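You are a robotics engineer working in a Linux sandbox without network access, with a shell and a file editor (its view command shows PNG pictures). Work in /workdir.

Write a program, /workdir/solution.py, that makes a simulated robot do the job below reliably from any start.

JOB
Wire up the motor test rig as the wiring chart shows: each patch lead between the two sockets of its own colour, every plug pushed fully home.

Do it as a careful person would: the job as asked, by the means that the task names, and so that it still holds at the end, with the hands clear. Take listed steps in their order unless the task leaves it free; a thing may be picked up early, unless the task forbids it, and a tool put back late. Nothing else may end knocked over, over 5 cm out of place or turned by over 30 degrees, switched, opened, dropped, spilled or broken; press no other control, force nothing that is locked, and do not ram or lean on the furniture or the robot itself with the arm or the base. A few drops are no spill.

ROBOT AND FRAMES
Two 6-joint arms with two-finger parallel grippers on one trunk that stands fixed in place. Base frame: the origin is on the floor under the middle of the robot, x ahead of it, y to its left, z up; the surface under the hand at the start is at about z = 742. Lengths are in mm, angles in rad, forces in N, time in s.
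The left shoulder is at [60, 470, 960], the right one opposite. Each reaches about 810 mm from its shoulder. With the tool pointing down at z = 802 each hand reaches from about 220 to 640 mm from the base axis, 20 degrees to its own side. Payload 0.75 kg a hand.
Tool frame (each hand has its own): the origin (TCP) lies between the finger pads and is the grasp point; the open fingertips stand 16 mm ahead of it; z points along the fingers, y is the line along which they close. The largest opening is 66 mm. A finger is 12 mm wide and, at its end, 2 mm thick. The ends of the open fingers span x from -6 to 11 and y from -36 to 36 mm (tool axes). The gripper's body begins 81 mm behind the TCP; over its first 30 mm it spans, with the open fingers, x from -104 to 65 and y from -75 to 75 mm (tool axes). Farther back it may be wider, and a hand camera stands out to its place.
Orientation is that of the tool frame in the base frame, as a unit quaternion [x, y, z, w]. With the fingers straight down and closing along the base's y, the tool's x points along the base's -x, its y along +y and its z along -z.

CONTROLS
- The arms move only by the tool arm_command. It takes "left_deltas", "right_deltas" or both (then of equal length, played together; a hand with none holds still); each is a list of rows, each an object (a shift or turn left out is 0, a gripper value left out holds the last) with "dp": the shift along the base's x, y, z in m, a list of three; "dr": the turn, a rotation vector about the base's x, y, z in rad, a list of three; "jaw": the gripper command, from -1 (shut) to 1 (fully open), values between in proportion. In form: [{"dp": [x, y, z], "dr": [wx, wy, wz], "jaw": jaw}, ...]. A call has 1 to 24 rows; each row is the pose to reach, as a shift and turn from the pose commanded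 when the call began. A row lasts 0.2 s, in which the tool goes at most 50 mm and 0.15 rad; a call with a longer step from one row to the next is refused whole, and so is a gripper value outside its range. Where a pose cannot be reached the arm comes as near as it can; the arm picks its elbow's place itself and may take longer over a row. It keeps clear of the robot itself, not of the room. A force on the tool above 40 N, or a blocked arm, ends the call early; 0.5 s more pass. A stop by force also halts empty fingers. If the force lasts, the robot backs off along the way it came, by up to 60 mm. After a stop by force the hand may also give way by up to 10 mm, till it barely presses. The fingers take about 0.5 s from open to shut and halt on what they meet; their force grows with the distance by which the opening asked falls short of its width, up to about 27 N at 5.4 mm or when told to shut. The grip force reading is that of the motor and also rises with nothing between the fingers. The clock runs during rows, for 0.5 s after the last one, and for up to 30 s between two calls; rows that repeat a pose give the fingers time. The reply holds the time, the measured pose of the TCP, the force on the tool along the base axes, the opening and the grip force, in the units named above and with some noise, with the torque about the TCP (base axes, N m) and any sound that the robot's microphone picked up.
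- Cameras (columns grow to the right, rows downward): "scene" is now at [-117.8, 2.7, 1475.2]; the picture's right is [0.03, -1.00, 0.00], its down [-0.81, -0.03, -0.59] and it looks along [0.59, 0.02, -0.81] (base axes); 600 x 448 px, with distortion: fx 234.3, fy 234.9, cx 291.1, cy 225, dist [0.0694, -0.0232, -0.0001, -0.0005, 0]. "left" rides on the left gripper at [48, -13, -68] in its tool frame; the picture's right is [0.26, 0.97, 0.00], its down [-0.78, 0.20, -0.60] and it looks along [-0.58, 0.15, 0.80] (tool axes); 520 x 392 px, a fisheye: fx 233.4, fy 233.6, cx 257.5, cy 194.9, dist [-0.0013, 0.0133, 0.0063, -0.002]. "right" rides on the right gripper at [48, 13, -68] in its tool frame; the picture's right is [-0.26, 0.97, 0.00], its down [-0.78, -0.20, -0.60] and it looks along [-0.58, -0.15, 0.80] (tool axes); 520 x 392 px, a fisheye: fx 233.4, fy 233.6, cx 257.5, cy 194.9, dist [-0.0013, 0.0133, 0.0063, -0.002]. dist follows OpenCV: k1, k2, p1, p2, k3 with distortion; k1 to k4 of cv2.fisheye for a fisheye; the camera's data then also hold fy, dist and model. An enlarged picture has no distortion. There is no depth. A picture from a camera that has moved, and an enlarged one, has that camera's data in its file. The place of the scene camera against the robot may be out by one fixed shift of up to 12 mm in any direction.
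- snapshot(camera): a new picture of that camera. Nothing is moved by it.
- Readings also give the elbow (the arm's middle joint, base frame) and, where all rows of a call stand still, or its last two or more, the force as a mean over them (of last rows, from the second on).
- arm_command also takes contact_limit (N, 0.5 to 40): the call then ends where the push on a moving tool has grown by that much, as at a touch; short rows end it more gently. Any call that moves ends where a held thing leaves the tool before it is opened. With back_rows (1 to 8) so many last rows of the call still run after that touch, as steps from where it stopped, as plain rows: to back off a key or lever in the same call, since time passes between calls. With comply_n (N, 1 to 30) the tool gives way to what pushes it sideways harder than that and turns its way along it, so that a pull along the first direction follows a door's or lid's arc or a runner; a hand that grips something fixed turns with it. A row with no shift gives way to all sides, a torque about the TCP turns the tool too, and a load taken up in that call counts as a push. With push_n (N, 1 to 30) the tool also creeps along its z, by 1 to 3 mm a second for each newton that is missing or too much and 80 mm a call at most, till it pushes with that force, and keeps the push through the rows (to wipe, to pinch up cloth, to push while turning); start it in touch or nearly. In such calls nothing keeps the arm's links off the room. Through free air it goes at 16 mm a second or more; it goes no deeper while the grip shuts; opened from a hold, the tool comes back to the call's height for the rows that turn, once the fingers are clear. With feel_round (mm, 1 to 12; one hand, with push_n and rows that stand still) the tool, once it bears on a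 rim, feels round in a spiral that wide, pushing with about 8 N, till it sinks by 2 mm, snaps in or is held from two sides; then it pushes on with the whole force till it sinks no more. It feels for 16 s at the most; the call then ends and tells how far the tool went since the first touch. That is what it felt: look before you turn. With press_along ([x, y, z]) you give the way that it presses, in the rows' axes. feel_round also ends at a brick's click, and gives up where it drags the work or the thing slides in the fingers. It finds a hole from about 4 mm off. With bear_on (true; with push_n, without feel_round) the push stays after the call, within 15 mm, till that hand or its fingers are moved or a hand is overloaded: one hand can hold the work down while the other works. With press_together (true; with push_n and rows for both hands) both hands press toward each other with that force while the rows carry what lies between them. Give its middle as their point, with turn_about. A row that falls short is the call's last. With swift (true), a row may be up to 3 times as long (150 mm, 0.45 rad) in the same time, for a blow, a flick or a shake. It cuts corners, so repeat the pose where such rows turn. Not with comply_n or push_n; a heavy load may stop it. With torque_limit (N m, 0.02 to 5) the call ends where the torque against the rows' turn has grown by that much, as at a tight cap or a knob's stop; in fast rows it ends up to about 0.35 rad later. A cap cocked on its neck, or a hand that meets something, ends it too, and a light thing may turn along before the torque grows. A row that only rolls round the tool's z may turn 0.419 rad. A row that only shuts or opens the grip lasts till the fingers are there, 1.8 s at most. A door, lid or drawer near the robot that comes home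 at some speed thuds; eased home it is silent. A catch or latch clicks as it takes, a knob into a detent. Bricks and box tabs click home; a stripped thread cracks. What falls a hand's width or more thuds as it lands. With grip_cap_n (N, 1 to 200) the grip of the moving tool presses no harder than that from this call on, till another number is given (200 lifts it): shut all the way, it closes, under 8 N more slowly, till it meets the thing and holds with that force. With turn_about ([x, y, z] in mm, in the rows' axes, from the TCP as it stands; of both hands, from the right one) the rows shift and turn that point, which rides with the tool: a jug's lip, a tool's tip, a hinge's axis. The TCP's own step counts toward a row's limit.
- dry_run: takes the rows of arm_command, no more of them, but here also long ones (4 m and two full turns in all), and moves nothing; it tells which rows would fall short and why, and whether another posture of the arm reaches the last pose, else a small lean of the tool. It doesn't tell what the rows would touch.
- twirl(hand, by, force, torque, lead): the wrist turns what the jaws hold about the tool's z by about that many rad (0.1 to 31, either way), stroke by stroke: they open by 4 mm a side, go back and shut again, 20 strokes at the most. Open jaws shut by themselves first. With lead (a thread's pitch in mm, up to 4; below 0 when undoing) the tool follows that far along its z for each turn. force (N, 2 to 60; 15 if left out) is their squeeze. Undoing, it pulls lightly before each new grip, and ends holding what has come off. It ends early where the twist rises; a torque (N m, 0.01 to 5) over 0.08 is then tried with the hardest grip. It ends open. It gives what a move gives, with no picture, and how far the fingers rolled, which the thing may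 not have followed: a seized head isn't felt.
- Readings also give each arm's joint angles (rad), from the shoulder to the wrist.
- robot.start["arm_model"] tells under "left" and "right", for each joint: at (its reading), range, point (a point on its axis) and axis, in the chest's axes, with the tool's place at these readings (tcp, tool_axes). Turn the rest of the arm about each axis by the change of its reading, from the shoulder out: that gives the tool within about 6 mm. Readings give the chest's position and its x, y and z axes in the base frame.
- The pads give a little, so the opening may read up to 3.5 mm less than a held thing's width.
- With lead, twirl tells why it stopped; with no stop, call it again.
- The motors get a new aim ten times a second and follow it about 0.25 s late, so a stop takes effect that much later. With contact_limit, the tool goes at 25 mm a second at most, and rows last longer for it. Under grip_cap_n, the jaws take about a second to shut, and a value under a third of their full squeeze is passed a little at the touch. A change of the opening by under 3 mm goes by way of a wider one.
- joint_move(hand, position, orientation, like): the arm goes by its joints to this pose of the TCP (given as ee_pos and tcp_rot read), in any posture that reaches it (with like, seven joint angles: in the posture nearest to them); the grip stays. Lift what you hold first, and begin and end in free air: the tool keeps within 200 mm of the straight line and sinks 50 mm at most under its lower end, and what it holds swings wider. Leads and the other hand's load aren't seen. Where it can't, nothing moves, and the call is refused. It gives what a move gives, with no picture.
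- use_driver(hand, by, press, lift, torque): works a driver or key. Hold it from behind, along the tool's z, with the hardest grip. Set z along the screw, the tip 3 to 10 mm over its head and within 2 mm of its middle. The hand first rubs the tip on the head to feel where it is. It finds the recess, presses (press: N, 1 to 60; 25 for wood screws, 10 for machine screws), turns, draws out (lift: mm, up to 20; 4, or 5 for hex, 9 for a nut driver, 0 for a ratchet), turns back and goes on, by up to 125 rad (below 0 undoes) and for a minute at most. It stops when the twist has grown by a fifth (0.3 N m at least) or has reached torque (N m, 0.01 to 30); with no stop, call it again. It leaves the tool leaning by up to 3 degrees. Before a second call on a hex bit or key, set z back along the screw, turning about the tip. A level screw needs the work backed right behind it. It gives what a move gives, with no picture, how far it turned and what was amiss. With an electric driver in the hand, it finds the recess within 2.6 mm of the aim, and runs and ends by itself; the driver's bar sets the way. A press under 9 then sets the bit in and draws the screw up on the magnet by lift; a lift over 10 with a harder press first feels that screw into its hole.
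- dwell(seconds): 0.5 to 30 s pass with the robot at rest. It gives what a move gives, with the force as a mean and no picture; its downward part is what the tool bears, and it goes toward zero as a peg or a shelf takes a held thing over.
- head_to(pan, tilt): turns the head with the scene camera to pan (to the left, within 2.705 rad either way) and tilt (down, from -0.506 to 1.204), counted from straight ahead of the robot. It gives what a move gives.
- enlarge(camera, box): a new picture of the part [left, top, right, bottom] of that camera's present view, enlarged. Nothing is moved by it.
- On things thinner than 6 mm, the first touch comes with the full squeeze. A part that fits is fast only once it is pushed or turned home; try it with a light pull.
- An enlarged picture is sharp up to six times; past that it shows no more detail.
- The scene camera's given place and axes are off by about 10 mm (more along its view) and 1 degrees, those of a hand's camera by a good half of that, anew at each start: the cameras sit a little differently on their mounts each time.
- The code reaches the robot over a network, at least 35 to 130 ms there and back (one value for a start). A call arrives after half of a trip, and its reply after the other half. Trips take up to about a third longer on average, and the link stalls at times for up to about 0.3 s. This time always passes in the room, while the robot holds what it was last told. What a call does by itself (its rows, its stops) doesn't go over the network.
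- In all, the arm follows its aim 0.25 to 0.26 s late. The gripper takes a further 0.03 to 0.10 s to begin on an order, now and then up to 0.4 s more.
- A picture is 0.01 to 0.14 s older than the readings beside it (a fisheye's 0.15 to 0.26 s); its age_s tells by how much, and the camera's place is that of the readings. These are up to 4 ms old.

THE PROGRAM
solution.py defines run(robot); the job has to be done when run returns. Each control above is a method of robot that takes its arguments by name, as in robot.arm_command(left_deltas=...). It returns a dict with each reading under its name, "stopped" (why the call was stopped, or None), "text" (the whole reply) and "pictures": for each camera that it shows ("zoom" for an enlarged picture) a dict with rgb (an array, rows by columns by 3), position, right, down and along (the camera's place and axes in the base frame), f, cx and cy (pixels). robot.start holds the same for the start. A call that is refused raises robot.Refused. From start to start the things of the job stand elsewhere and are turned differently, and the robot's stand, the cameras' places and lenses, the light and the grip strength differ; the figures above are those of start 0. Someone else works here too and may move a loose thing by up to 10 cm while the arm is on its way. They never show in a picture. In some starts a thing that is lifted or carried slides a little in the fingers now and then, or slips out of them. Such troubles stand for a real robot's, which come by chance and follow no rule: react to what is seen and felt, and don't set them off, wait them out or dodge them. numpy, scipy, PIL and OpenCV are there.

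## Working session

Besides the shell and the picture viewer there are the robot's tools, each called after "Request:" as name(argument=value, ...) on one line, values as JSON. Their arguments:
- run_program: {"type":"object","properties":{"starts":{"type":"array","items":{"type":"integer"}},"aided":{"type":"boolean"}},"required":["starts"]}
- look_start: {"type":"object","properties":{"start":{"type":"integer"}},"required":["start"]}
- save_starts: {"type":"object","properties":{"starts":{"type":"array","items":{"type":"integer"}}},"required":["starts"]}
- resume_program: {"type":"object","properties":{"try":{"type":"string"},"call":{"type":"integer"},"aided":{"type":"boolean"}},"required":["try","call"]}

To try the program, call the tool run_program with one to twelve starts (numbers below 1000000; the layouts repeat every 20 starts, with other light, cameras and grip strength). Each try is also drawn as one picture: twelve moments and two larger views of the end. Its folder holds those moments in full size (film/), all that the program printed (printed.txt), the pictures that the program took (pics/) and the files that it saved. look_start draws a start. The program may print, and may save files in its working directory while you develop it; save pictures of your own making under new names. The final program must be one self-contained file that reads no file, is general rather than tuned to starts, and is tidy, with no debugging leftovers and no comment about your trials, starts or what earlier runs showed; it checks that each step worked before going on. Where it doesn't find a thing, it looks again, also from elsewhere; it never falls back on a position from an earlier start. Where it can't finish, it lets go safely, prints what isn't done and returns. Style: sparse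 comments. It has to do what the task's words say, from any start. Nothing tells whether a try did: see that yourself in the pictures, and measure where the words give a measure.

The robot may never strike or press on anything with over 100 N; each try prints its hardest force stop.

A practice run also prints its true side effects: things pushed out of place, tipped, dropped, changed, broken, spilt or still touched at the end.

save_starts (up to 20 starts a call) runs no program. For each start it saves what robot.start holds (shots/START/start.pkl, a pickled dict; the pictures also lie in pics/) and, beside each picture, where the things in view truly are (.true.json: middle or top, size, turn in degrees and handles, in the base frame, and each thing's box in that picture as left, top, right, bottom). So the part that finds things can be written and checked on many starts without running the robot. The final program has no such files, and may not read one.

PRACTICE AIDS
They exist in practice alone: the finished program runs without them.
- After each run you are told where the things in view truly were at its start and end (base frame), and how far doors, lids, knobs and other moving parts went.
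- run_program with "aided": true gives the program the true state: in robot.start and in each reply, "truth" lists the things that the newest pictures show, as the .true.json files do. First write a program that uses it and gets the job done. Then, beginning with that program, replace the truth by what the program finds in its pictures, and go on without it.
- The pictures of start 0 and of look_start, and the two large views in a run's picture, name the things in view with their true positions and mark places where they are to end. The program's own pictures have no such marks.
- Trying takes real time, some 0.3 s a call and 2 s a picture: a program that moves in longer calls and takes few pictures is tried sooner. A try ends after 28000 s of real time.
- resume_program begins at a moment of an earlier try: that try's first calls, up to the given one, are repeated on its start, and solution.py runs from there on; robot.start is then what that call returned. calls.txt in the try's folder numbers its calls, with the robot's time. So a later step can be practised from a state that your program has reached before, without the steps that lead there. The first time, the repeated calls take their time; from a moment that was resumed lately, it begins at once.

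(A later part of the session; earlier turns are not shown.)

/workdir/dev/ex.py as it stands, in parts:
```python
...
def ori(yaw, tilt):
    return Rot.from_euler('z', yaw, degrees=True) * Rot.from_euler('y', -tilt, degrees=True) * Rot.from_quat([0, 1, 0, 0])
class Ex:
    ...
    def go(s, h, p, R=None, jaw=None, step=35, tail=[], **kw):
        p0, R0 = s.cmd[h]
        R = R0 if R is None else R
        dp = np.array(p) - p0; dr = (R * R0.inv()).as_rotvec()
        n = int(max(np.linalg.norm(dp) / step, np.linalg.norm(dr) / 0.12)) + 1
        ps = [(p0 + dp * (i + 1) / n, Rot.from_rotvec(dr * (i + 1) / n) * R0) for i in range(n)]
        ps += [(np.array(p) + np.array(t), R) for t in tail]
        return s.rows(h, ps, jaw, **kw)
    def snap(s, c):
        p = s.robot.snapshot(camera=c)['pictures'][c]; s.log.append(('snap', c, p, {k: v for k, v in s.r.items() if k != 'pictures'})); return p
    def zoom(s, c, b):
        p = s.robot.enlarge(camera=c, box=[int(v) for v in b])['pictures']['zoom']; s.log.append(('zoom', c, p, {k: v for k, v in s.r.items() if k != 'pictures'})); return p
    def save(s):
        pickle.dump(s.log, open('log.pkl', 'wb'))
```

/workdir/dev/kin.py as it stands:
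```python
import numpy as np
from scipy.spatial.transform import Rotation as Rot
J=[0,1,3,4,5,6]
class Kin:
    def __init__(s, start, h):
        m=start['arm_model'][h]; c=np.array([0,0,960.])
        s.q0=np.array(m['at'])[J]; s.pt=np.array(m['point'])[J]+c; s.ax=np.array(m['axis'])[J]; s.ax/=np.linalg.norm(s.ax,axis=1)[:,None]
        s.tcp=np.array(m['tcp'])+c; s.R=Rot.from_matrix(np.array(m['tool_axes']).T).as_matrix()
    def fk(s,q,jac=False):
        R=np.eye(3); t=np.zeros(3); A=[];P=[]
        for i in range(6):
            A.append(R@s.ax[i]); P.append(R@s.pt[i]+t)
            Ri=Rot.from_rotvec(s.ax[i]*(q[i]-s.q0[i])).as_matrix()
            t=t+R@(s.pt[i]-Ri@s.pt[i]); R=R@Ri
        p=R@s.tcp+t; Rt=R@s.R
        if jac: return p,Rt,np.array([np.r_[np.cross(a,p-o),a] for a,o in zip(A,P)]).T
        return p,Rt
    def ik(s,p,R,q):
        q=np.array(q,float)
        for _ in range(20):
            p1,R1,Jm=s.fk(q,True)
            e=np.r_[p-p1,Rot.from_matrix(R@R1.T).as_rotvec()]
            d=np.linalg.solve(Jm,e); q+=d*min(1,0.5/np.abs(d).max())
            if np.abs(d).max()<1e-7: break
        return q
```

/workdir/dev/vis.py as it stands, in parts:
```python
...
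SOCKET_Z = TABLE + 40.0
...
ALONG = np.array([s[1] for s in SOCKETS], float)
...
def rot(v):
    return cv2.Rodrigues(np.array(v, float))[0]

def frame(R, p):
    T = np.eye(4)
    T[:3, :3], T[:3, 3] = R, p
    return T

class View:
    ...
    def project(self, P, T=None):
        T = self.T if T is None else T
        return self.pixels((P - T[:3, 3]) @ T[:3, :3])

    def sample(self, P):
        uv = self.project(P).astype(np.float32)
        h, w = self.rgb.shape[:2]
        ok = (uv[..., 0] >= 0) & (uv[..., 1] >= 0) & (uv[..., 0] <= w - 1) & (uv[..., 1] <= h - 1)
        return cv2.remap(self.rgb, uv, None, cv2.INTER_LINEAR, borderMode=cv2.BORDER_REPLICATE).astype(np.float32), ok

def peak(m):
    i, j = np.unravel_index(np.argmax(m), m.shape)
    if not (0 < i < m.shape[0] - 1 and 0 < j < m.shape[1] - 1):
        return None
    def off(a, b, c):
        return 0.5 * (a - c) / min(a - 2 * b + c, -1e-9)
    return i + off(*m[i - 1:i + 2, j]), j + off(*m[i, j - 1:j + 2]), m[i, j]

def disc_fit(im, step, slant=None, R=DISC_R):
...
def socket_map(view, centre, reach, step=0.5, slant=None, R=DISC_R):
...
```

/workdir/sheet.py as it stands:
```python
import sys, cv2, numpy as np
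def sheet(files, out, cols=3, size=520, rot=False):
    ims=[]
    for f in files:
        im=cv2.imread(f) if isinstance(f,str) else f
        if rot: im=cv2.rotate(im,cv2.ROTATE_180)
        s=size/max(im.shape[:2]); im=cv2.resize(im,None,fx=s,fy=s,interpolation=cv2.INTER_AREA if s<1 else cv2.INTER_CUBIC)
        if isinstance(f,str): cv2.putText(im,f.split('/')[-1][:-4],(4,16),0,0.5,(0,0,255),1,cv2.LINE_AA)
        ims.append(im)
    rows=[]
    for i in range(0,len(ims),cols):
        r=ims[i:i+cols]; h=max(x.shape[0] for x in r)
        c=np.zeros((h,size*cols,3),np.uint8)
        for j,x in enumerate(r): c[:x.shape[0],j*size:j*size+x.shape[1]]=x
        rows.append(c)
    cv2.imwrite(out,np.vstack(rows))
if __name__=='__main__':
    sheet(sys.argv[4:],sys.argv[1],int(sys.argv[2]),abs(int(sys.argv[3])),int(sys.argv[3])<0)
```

```bash
cd /workdir; cat >> dev/vis.py <<'EOF'

def mosaic(views, P):
    im, seen = np.zeros(P.shape, np.float32), np.zeros(P.shape[:2], bool)
    for v in views:
        a, ok = v.sample(P)
        im[ok] = a[ok]
        seen |= ok
    return im, seen

def face_grid(x, ys, zs):
    y, z = np.meshgrid(ys, zs)
    return np.stack([np.full_like(y, x), y, z], -1)

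def nudge(T, x, about):
    R = rot(x[3:6])
    return frame(R, about + x[:3] - R @ about) @ T

def find_rig(views, x0=535.0):
    step = 0.75
    P = face_grid(x0, np.arange(560, -600, -step), np.arange(900, 650, -step))
    score, _ = disc_fit(mosaic(views, P)[0] - 128, step)
    n = int(12 / step)
    C = P[n:-n, n:-n][(score == cv2.dilate(score, np.ones((21, 21)))) & (score > 0.45)]
    best = (0,)
    for a in C:
        for b in C:
            for i, j in ((0, 17), (0, 13), (2, 17), (2, 13), (1, 16)):
                k = (a[1] - b[1]) / (ALONG[j] - ALONG[i])
                if 0.85 < k < 1.15:
                    d = np.linalg.norm((a + np.outer((ALONG - ALONG[i]) / (ALONG[j] - ALONG[i]), b - a))[:, None] - C, axis=2)
                    if (d.min(1) < 3).sum() > best[0]:
                        best = ((d.min(1) < 3).sum(), d.min(1) < 3, C[d.argmin(1)])
    if best[0] < 14:
        return None
    _, ok, hit = best
    eye = views[0].T[:3, 3]
    level = eye + (hit - eye) * ((SOCKET_Z - eye[2]) / (hit[:, 2] - eye[2]))[:, None]
    S = np.stack([np.full(18, level[ok, 0].mean()), (level[:, 1] + ALONG)[ok].mean() - ALONG, np.full(18, SOCKET_Z)], 1)
    v = views[0]
    uv = v.project(hit[ok])
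    def cost(x):
        return np.r_[(v.project(S[ok], nudge(v.told, x, eye)) - uv).ravel() / 0.3, x[:3] / 10, x[3:] / 0.015]
    r = least_squares(cost, np.zeros(6), x_scale=[1, 1, 1, .001, .001, .001])
    return S, nudge(v.told, r.x, eye), r
EOF
cat > dev/a5.py <<'EOF'
import sys,pickle,json,time; sys.path.insert(0,'dev')
from vis import *
np.set_printoptions(precision=2, suppress=True, linewidth=200)
for s in range(4):
    L=pickle.load(open(f'runs/005_start{s}/log.pkl','rb'))
    Z=[View(e[2]) for e in L if e[0]=='zoom' and e[1]=='scene']
    S,T,r=find_rig(Z)
    print(s,S[0],r.x[:3],np.degrees(r.x[3:]),(r.fun[:36:2]*0.3), (r.fun[1:36:2]*0.3))
    for v in Z: v.T=T
    x,y=np.meshgrid(np.arange(540,330,-0.25),np.arange(S[0,1]+40,S[0,1]-360,-0.25),indexing='ij')
    im,_=mosaic(Z,np.stack([x,y,np.full_like(x,747.5)],-1))
    if s==0: cv2.imwrite('view/a.png',im[...,::-1])
EOF
python3 dev/a5.py
```

```text
0 [520.4  255.19 782.  ] [-5.23 -7.4   5.91] [ 0.64 -0.02 -0.05] [ 0.   -0.26  0.19 -0.24  0.39 -0.2   0.41  0.01 -0.38  0.17  0.1  -0.35  0.27 -0.22  0.12 -0.19  0.23 -0.07] [-0.19  0.13  0.19 -0.13  0.2  -0.4  -0.07  0.26 -0.07  0.27 -0.22  0.11 -0.22  0.11  0.17 -0.16  0.18 -0.15]
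1 [491.1  156.89 782.  ] [-6.8   4.77  7.85] [-0.1  -0.01 -0.16] [ 0.24 -0.26 -0.35  0.01  0.43  0.22 -0.33 -0.03  0.32 -0.28  0.22 -0.4  -0.08  0.22 -0.17  0.11  0.39 -0.28] [-0.06 -0.09  0.47 -0.19 -0.23 -0.29 -0.32  0.26  0.23  0.19  0.14  0.11  0.07  0.04 -0.03 -0.06 -0.1  -0.13]
2 [536.56 365.85 782.  ] [ 6.41 -9.01 -6.84] [0.43 0.   0.36] [ 0.06  0.08 -0.23 -0.15 -0.06  0.51 -0.31 -0.12  0.1   0.33 -0.24  0.06  0.38 -0.25 -0.2   0.22 -0.32  0.15] [-0.4  -0.42  0.22  0.2   0.18  0.15  0.13  0.11  0.09  0.07  0.04  0.02 -0.   -0.02 -0.06 -0.08 -0.1  -0.12]
3 [527.59 205.76 782.  ] [ 20.9  -15.88 -22.86] [0.3  0.02 0.79] [ 0.22 -0.28 -0.23  0.38 -0.01 -0.51  0.28  0.12  0.06 -0.    0.09  0.14  0.4  -0.43  0.17 -0.55 -0.25  0.42] [-0.08  0.19  0.01  0.28 -0.13 -0.3  -0.03  0.24 -0.16  0.11 -0.16  0.11 -0.28 -0.01 -0.18  0.09  0.36 -0.04][ WARN:0@1.068] global loadsave.cpp:1063 imwrite_ Unsupported depth image for selected encoder is fallbacked to CV_8U.
```

View /workdir/view/a.png

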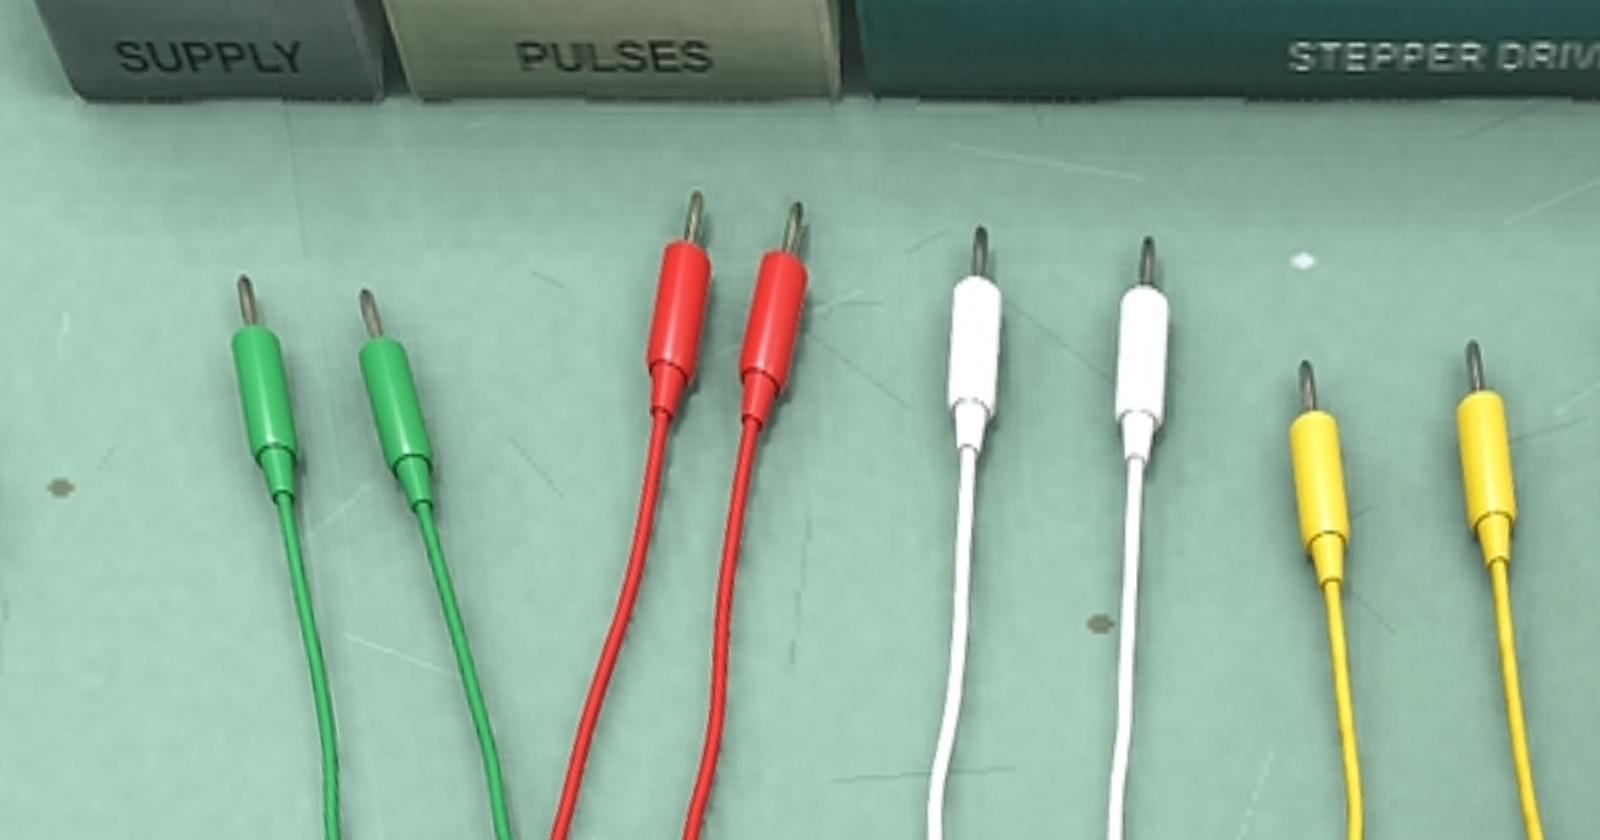

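```bash
cd /workdir; cat > dev/a6.py <<'EOF'
import sys,pickle,json,time; sys.path.insert(0,'dev')
from vis import *
from kin import *
np.set_printoptions(precision=2, suppress=True, linewidth=200)
def chroma(c): 
    c=np.asarray(c,float)+15; l=np.log(c); return l-l.mean(-1,keepdims=True)
def see(v,S,cols,reach,maxd=330):
    obs=[]
    for k in range(18):
        d=S[k]-v.T[:3,3]
        if np.linalg.norm(d)>maxd or d[0]/np.linalg.norm(d)<0.35: continue
        sc,col,g=socket_map(v,S[k],reach,0.75 if reach>10 else 0.5)
        if reach>10: sc=sc*np.exp(-((chroma(col)-chroma(cols[k]))**2).sum(-1)/0.3-(np.log(col.mean(-1)+15)-np.log(cols[k].mean()+15))**2/1.0)
        p=peak(sc)
        if p is None or p[2]<(0.4 if reach>10 else 0.65): continue
        st=g[1]-g[0]; P=S[k]+[0,-(g[0]+p[1]*st),-(g[0]+p[0]*st)]
        obs.append((k,v.project(P),p[2]))
    return obs
def pnp(v,S,obs,sp,sr,fs=1):
    T0=v.T; K=[o[0] for o in obs]; uv=np.array([o[1] for o in obs])
    def cost(x): return np.r_[(v.project(S[K],nudge(T0,x,T0[:3,3]))-uv).ravel()/0.3, x[:3]/sp, x[3:]/sr]
    r=least_squares(cost,np.zeros(6),x_scale=[1,1,1,.005,.005,.005],loss='soft_l1',f_scale=3)
    r=least_squares(cost,r.x,x_scale=[1,1,1,.005,.005,.005],loss='cauchy',f_scale=3)
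    v.T=nudge(T0,r.x,T0[:3,3]); return np.linalg.norm(r.fun[:-6].reshape(-1,2),axis=1)*0.3
out={}
for s in range(4):
    L=pickle.load(open(f'runs/005_start{s}/log.pkl','rb'))
    Z=[View(e[2]) for e in L if e[0]=='zoom' and e[1]=='scene']
    S,T,r=find_rig(Z)
    for v in Z: v.T=T
    cols=np.array([mosaic(Z,S[k]+np.array([[[0,6*np.cos(a),6*np.sin(a)] for a in range(6)]]))[0].mean((0,1)) for k in range(18)])
    for h in ('left','right'):
        corr=None; data=[]
        for e in L:
            if e[0]=='snap' and e[1]==h:
                v=View(e[2])
                if corr is not None: v.T=v.told@corr
                obs=see(v,S,cols,30 if corr is None else 22,400)
                if len(obs)<3: print('few',s,h); continue
                res=pnp(v,S,obs,15,0.05)
                obs=see(v,S,cols,3)
                if len(obs)<3: print('few2',s,h,res); continue
                res=pnp(v,S,obs,15,0.05)
                corr=np.linalg.inv(v.told)@v.T
                data.append((e[2],e[3],[o for o,r_ in zip(obs,res) if r_<1.0]))
                if s==0: print(h,np.array(e[3][h+'_ee_pos']),len(obs),'dp',v.T[:3,3]-v.told[:3,3],'dr',np.degrees(Rot.from_matrix(v.T[:3,:3]@v.told[:3,:3].T).as_rotvec()),'res',np.round(np.sqrt((res**2).mean()),2),np.round(res.max(),2))
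        out[s,h]=(S,data,L[0][2])
pickle.dump(out,open('dev/pnp.pkl','wb'))
EOF
time python3 dev/a6.py
```

```text
left [377.2 150.1 896.7] 3 dp [ -5.76 -33.33   2.7 ] dr [3.12 0.19 1.26] res 0.11 0.16
left [376.5 157.7 883. ] 4 dp [ -9.36 -10.64   4.4 ] dr [ 0.26  0.01 -2.61] res 0.05 0.09
left [438.6 300.  827.9] 5 dp [ -6.3  -10.36   2.33] dr [ 0.03 -0.04 -3.14] res 0.12 0.21
few 0 left
left [437.4 150.5 805.5] 4 dp [-7.78 -8.6   3.18] dr [-0.07 -0.06 -3.24] res 0.22 0.32
left [433.8 158.8 790.3] 3 dp [ -9.87 -10.93   3.93] dr [ 0.34  0.05 -2.57] res 0.02 0.02
left [436.3  -0.1 822.6] 7 dp [ -9.8  -10.97   4.5 ] dr [ 0.23 -0.09 -2.56] res 0.08 0.13
left [435.5   9.3 801.9] 4 dp [ -9.28 -10.93   4.32] dr [ 0.21 -0.   -2.58] res 0.04 0.05
left [412.8 -19.4 807.4] 3 dp [ -9.56 -10.78   5.08] dr [ 0.09 -0.16 -2.62] res 0.03 0.04
left [415.  -10.7 788.4] 4 dp [ -9.53 -11.15   4.69] dr [ 0.15 -0.05 -2.59] res 0.01 0.01
left [396.6 145.4 834.6] 5 dp [-11.37 -14.58   5.15] dr [-0.11  0.48 -2.82] res 0.18 0.28
left [394.7 154.2 821.7] 5 dp [-10.76 -15.32   4.69] dr [ 0.05  0.57 -2.72] res 0.12 0.18
few 0 left
few 0 left
left [416.5 245.7 836.2] 5 dp [ -6.01 -10.4    7.49] dr [-0.31  0.04 -2.52] res 0.07 0.11
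left [412.1 252.9 823.4] 4 dp [ -5.67 -10.34   7.31] dr [-0.43  0.09 -2.58] res 0.07 0.09
few 0 left
few 0 left
right [ 376.7 -149.1  896.3] 7 dp [ -2.8  -20.2   -8.63] dr [ 2.97  1.46 -0.81] res 0.08 0.15
right [ 377.1 -158.1  882.1] 6 dp [ -2.49 -20.54  -8.77] dr [ 2.96  1.5  -0.93] res 0.03 0.04
right [ 438.7 -299.2  828. ] 5 dp [  0.93 -21.2   -4.32] dr [ 3.06  0.82 -1.86] res 0.08 0.15
right [ 432.5 -306.4  816. ] 5 dp [  0.94 -20.86  -4.53] dr [ 3.08  0.83 -1.93] res 0.04 0.08
right [ 436.6 -151.2  804. ] 5 dp [  1.33 -20.57  -5.33] dr [ 3.12  0.93 -1.21] res 0.15 0.26
few 0 right
right [435.9  -0.4 824.2] 7 dp [  0.76 -21.25  -8.01] dr [2.86 1.26 0.05] res 0.2 0.39
right [435.4 -10.7 800.2] 3 dp [  0.77 -20.44  -7.87] dr [ 2.89  1.32 -0.38] res 0.05 0.06
right [414.   21.  808.6] 4 dp [  0.89 -20.12  -8.48] dr [ 2.73  1.32 -0.18] res 0.04 0.05
right [414.4  13.7 789.2] 3 dp [  1.77 -21.37  -8.35] dr [3.05 1.35 0.02] res 0.09 0.11
right [ 396.4 -144.2  835.3] 6 dp [ -3.96 -20.9  -13.05] dr [ 3.04 -0.18 -0.94] res 0.07 0.12
right [ 394.9 -153.4  821.1] 6 dp [ -3.56 -21.29 -14.31] dr [ 2.9  -0.   -1.15] res 0.09 0.16
few 0 right
few 0 right
few 0 right
right [ 411.9 -251.9  823.6] 4 dp [ -0.41 -18.03  -4.55] dr [ 3.99  0.46 -1.82] res 0.17 0.23
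few 0 right
few 0 right
few 1 left
few 1 left
few 1 left
few 1 left
few 1 left
few 1 left
few2 1 left [0.27 0.28 0.02]
few 1 left
few 1 left
few 1 left
few 1 left
few 1 left
few 1 left
few 1 left
few 1 left
few 1 left
few 1 left
few 1 left
few2 1 right [0.23 0.51 0.24 0.09]
few 1 right
few 1 right
few 1 right
few 1 right
few 1 right
few 1 right
few 1 right
few 1 right
few 1 right
few2 2 left [ 0.02 19.2   0.04]
few 2 left
few 2 left
few 2 left
few 2 left
few 2 left
few 2 left
few 2 left
few 2 left
few 2 left
few 2 left
few 2 left
few 2 left
few 2 left
few 2 right
few 2 right
few 2 right
few 2 right
few 2 right
few 2 right
few 2 right
few 3 left
few 3 left
few 3 left
few 3 left
few 3 left
few 3 left
few 3 left
few 3 left
few 3 left
few 3 left
few 3 left
few 3 left
few 3 left
few 3 left
few 3 left
few 3 left
few 3 left
few 3 left
few2 3 right [0.05 0.04 0.  ]
few 3 right
few 3 right
few 3 right
few 3 right
real	0m34.973s
user	0m34.839s
sys	0m0.300s
```

```bash
cd /workdir; P=runs/005_start1/pics; Q=runs/005_start3/pics; python3 sheet.py view/a.png 3 -520 $(ls $P/*left.png | sed -n '2p;4p;6p') $(ls $Q/*left.png | sed -n '2p;6p;12p') $(ls $P/*right.png | sed -n '2p;6p;14p')
```

```text
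(no output)
```

View /workdir/view/a.png

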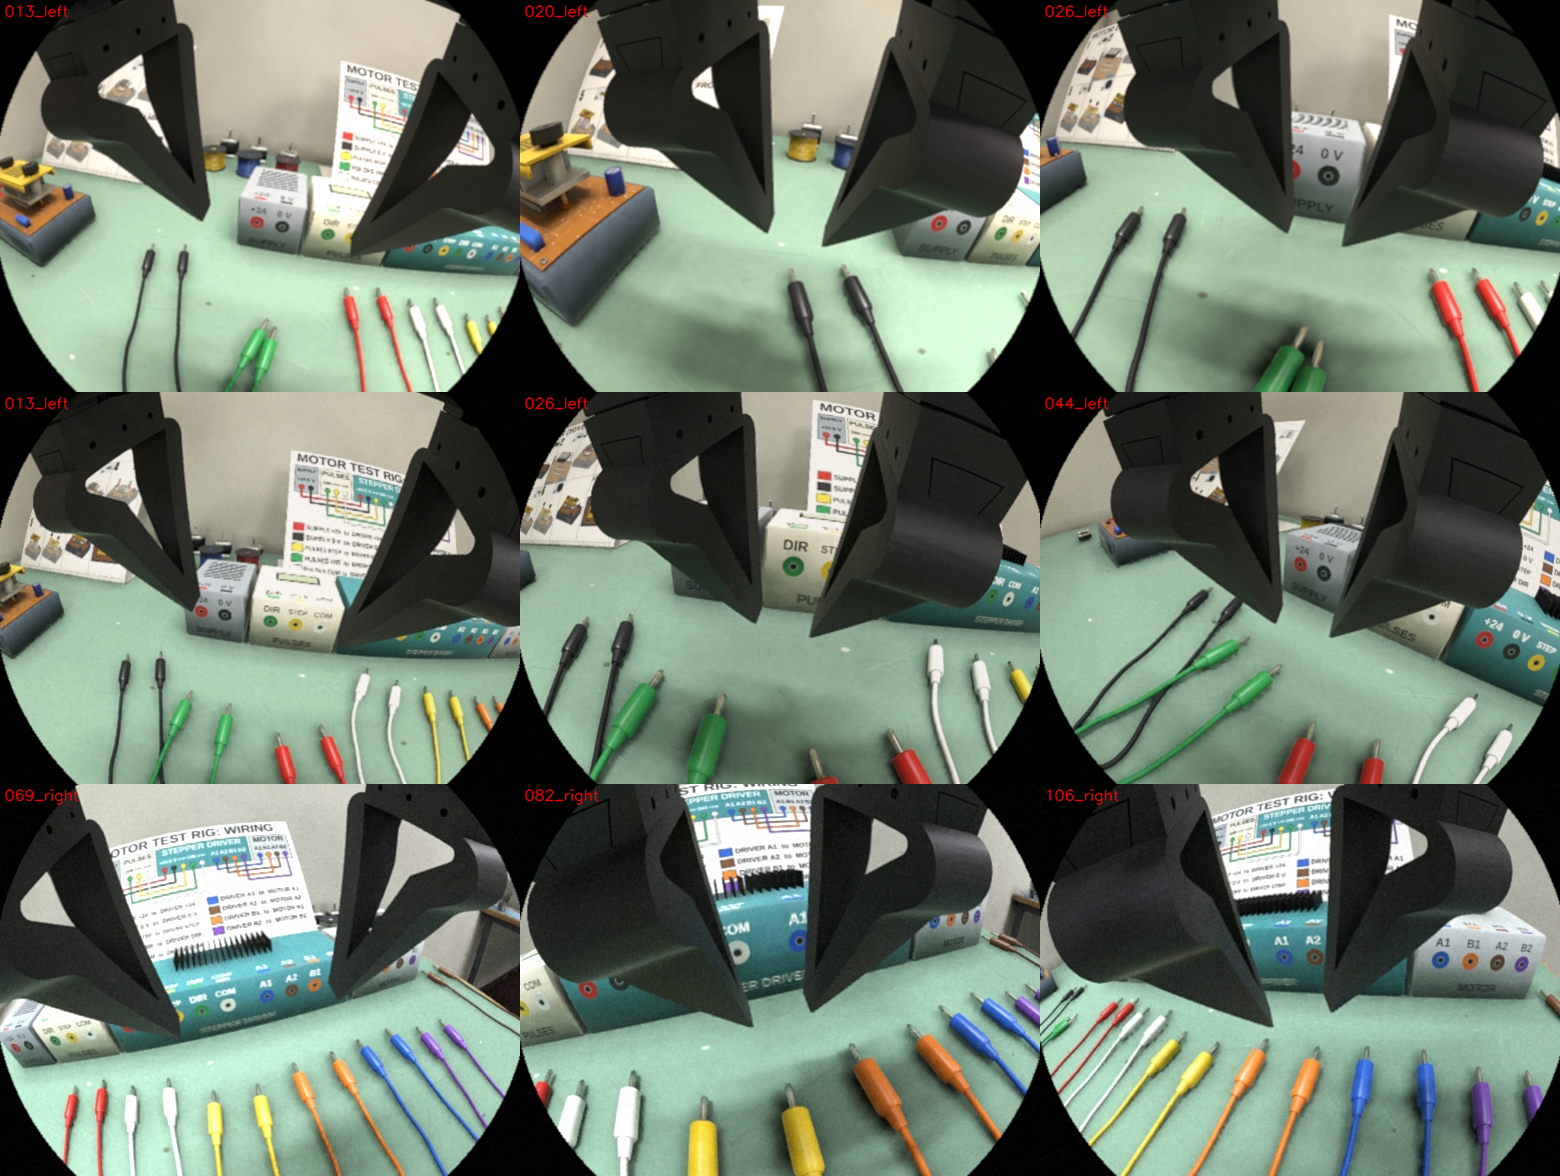

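```bash
cd /workdir; cat > solution.py <<'EOF'
import sys; sys.path.insert(0, '/workdir/dev')
import ex; ex.print = lambda *a, **k: None
from ex import *
from vis import *
def run(robot):
    e = Ex(robot)
    e.log.append(('start', None, robot.start))
    for h, s in (('left', 1), ('right', -1)):
        e.go(h, [330, 480 * s, 950], ori(0, 30))
    e.r = robot.head_to(pan=0, tilt=0.92)
    sc = View(e.snap('scene')); Z = []
    for y in (350, 0, -350):
        uv = sc.project(np.array([[x, y + d, z] for x, z in ((260, 742), (580, 820)) for d in (-200, 200)], float))
        Z.append(View(e.zoom('scene', [*uv.min(0), *(uv.max(0) + 1)])))
    S, T, _ = find_rig(Z)
    for h, s in (('left', 1), ('right', -1)):
        end = S[0, 1] if s > 0 else S[-1, 1]
        for (x, y, z, yaw, tilt) in [(-80, end - 60 * s, 885, -10 * s, 40), (-130, 40 * s, 900, 10 * s, 45), (-50, (end + 40 * s) / 2, 840, 0, 30)]:
            e.go(h, [S[0, 0] + x, y, z], ori(yaw, tilt), jaw=1)
            e.snap(h)
            e.zoom(h, [110, 20, 410, 246])
        for y in (60, 160, 260):
            e.go(h, [420, y * s, 805], ori(0, 30), jaw=-0.3)
            e.zoom(h, [150, 10, 370, 230])
        e.go(h, [330, 480 * s, 950], ori(0, 30))
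    e.save()
EOF
```

```text
(no output)
```

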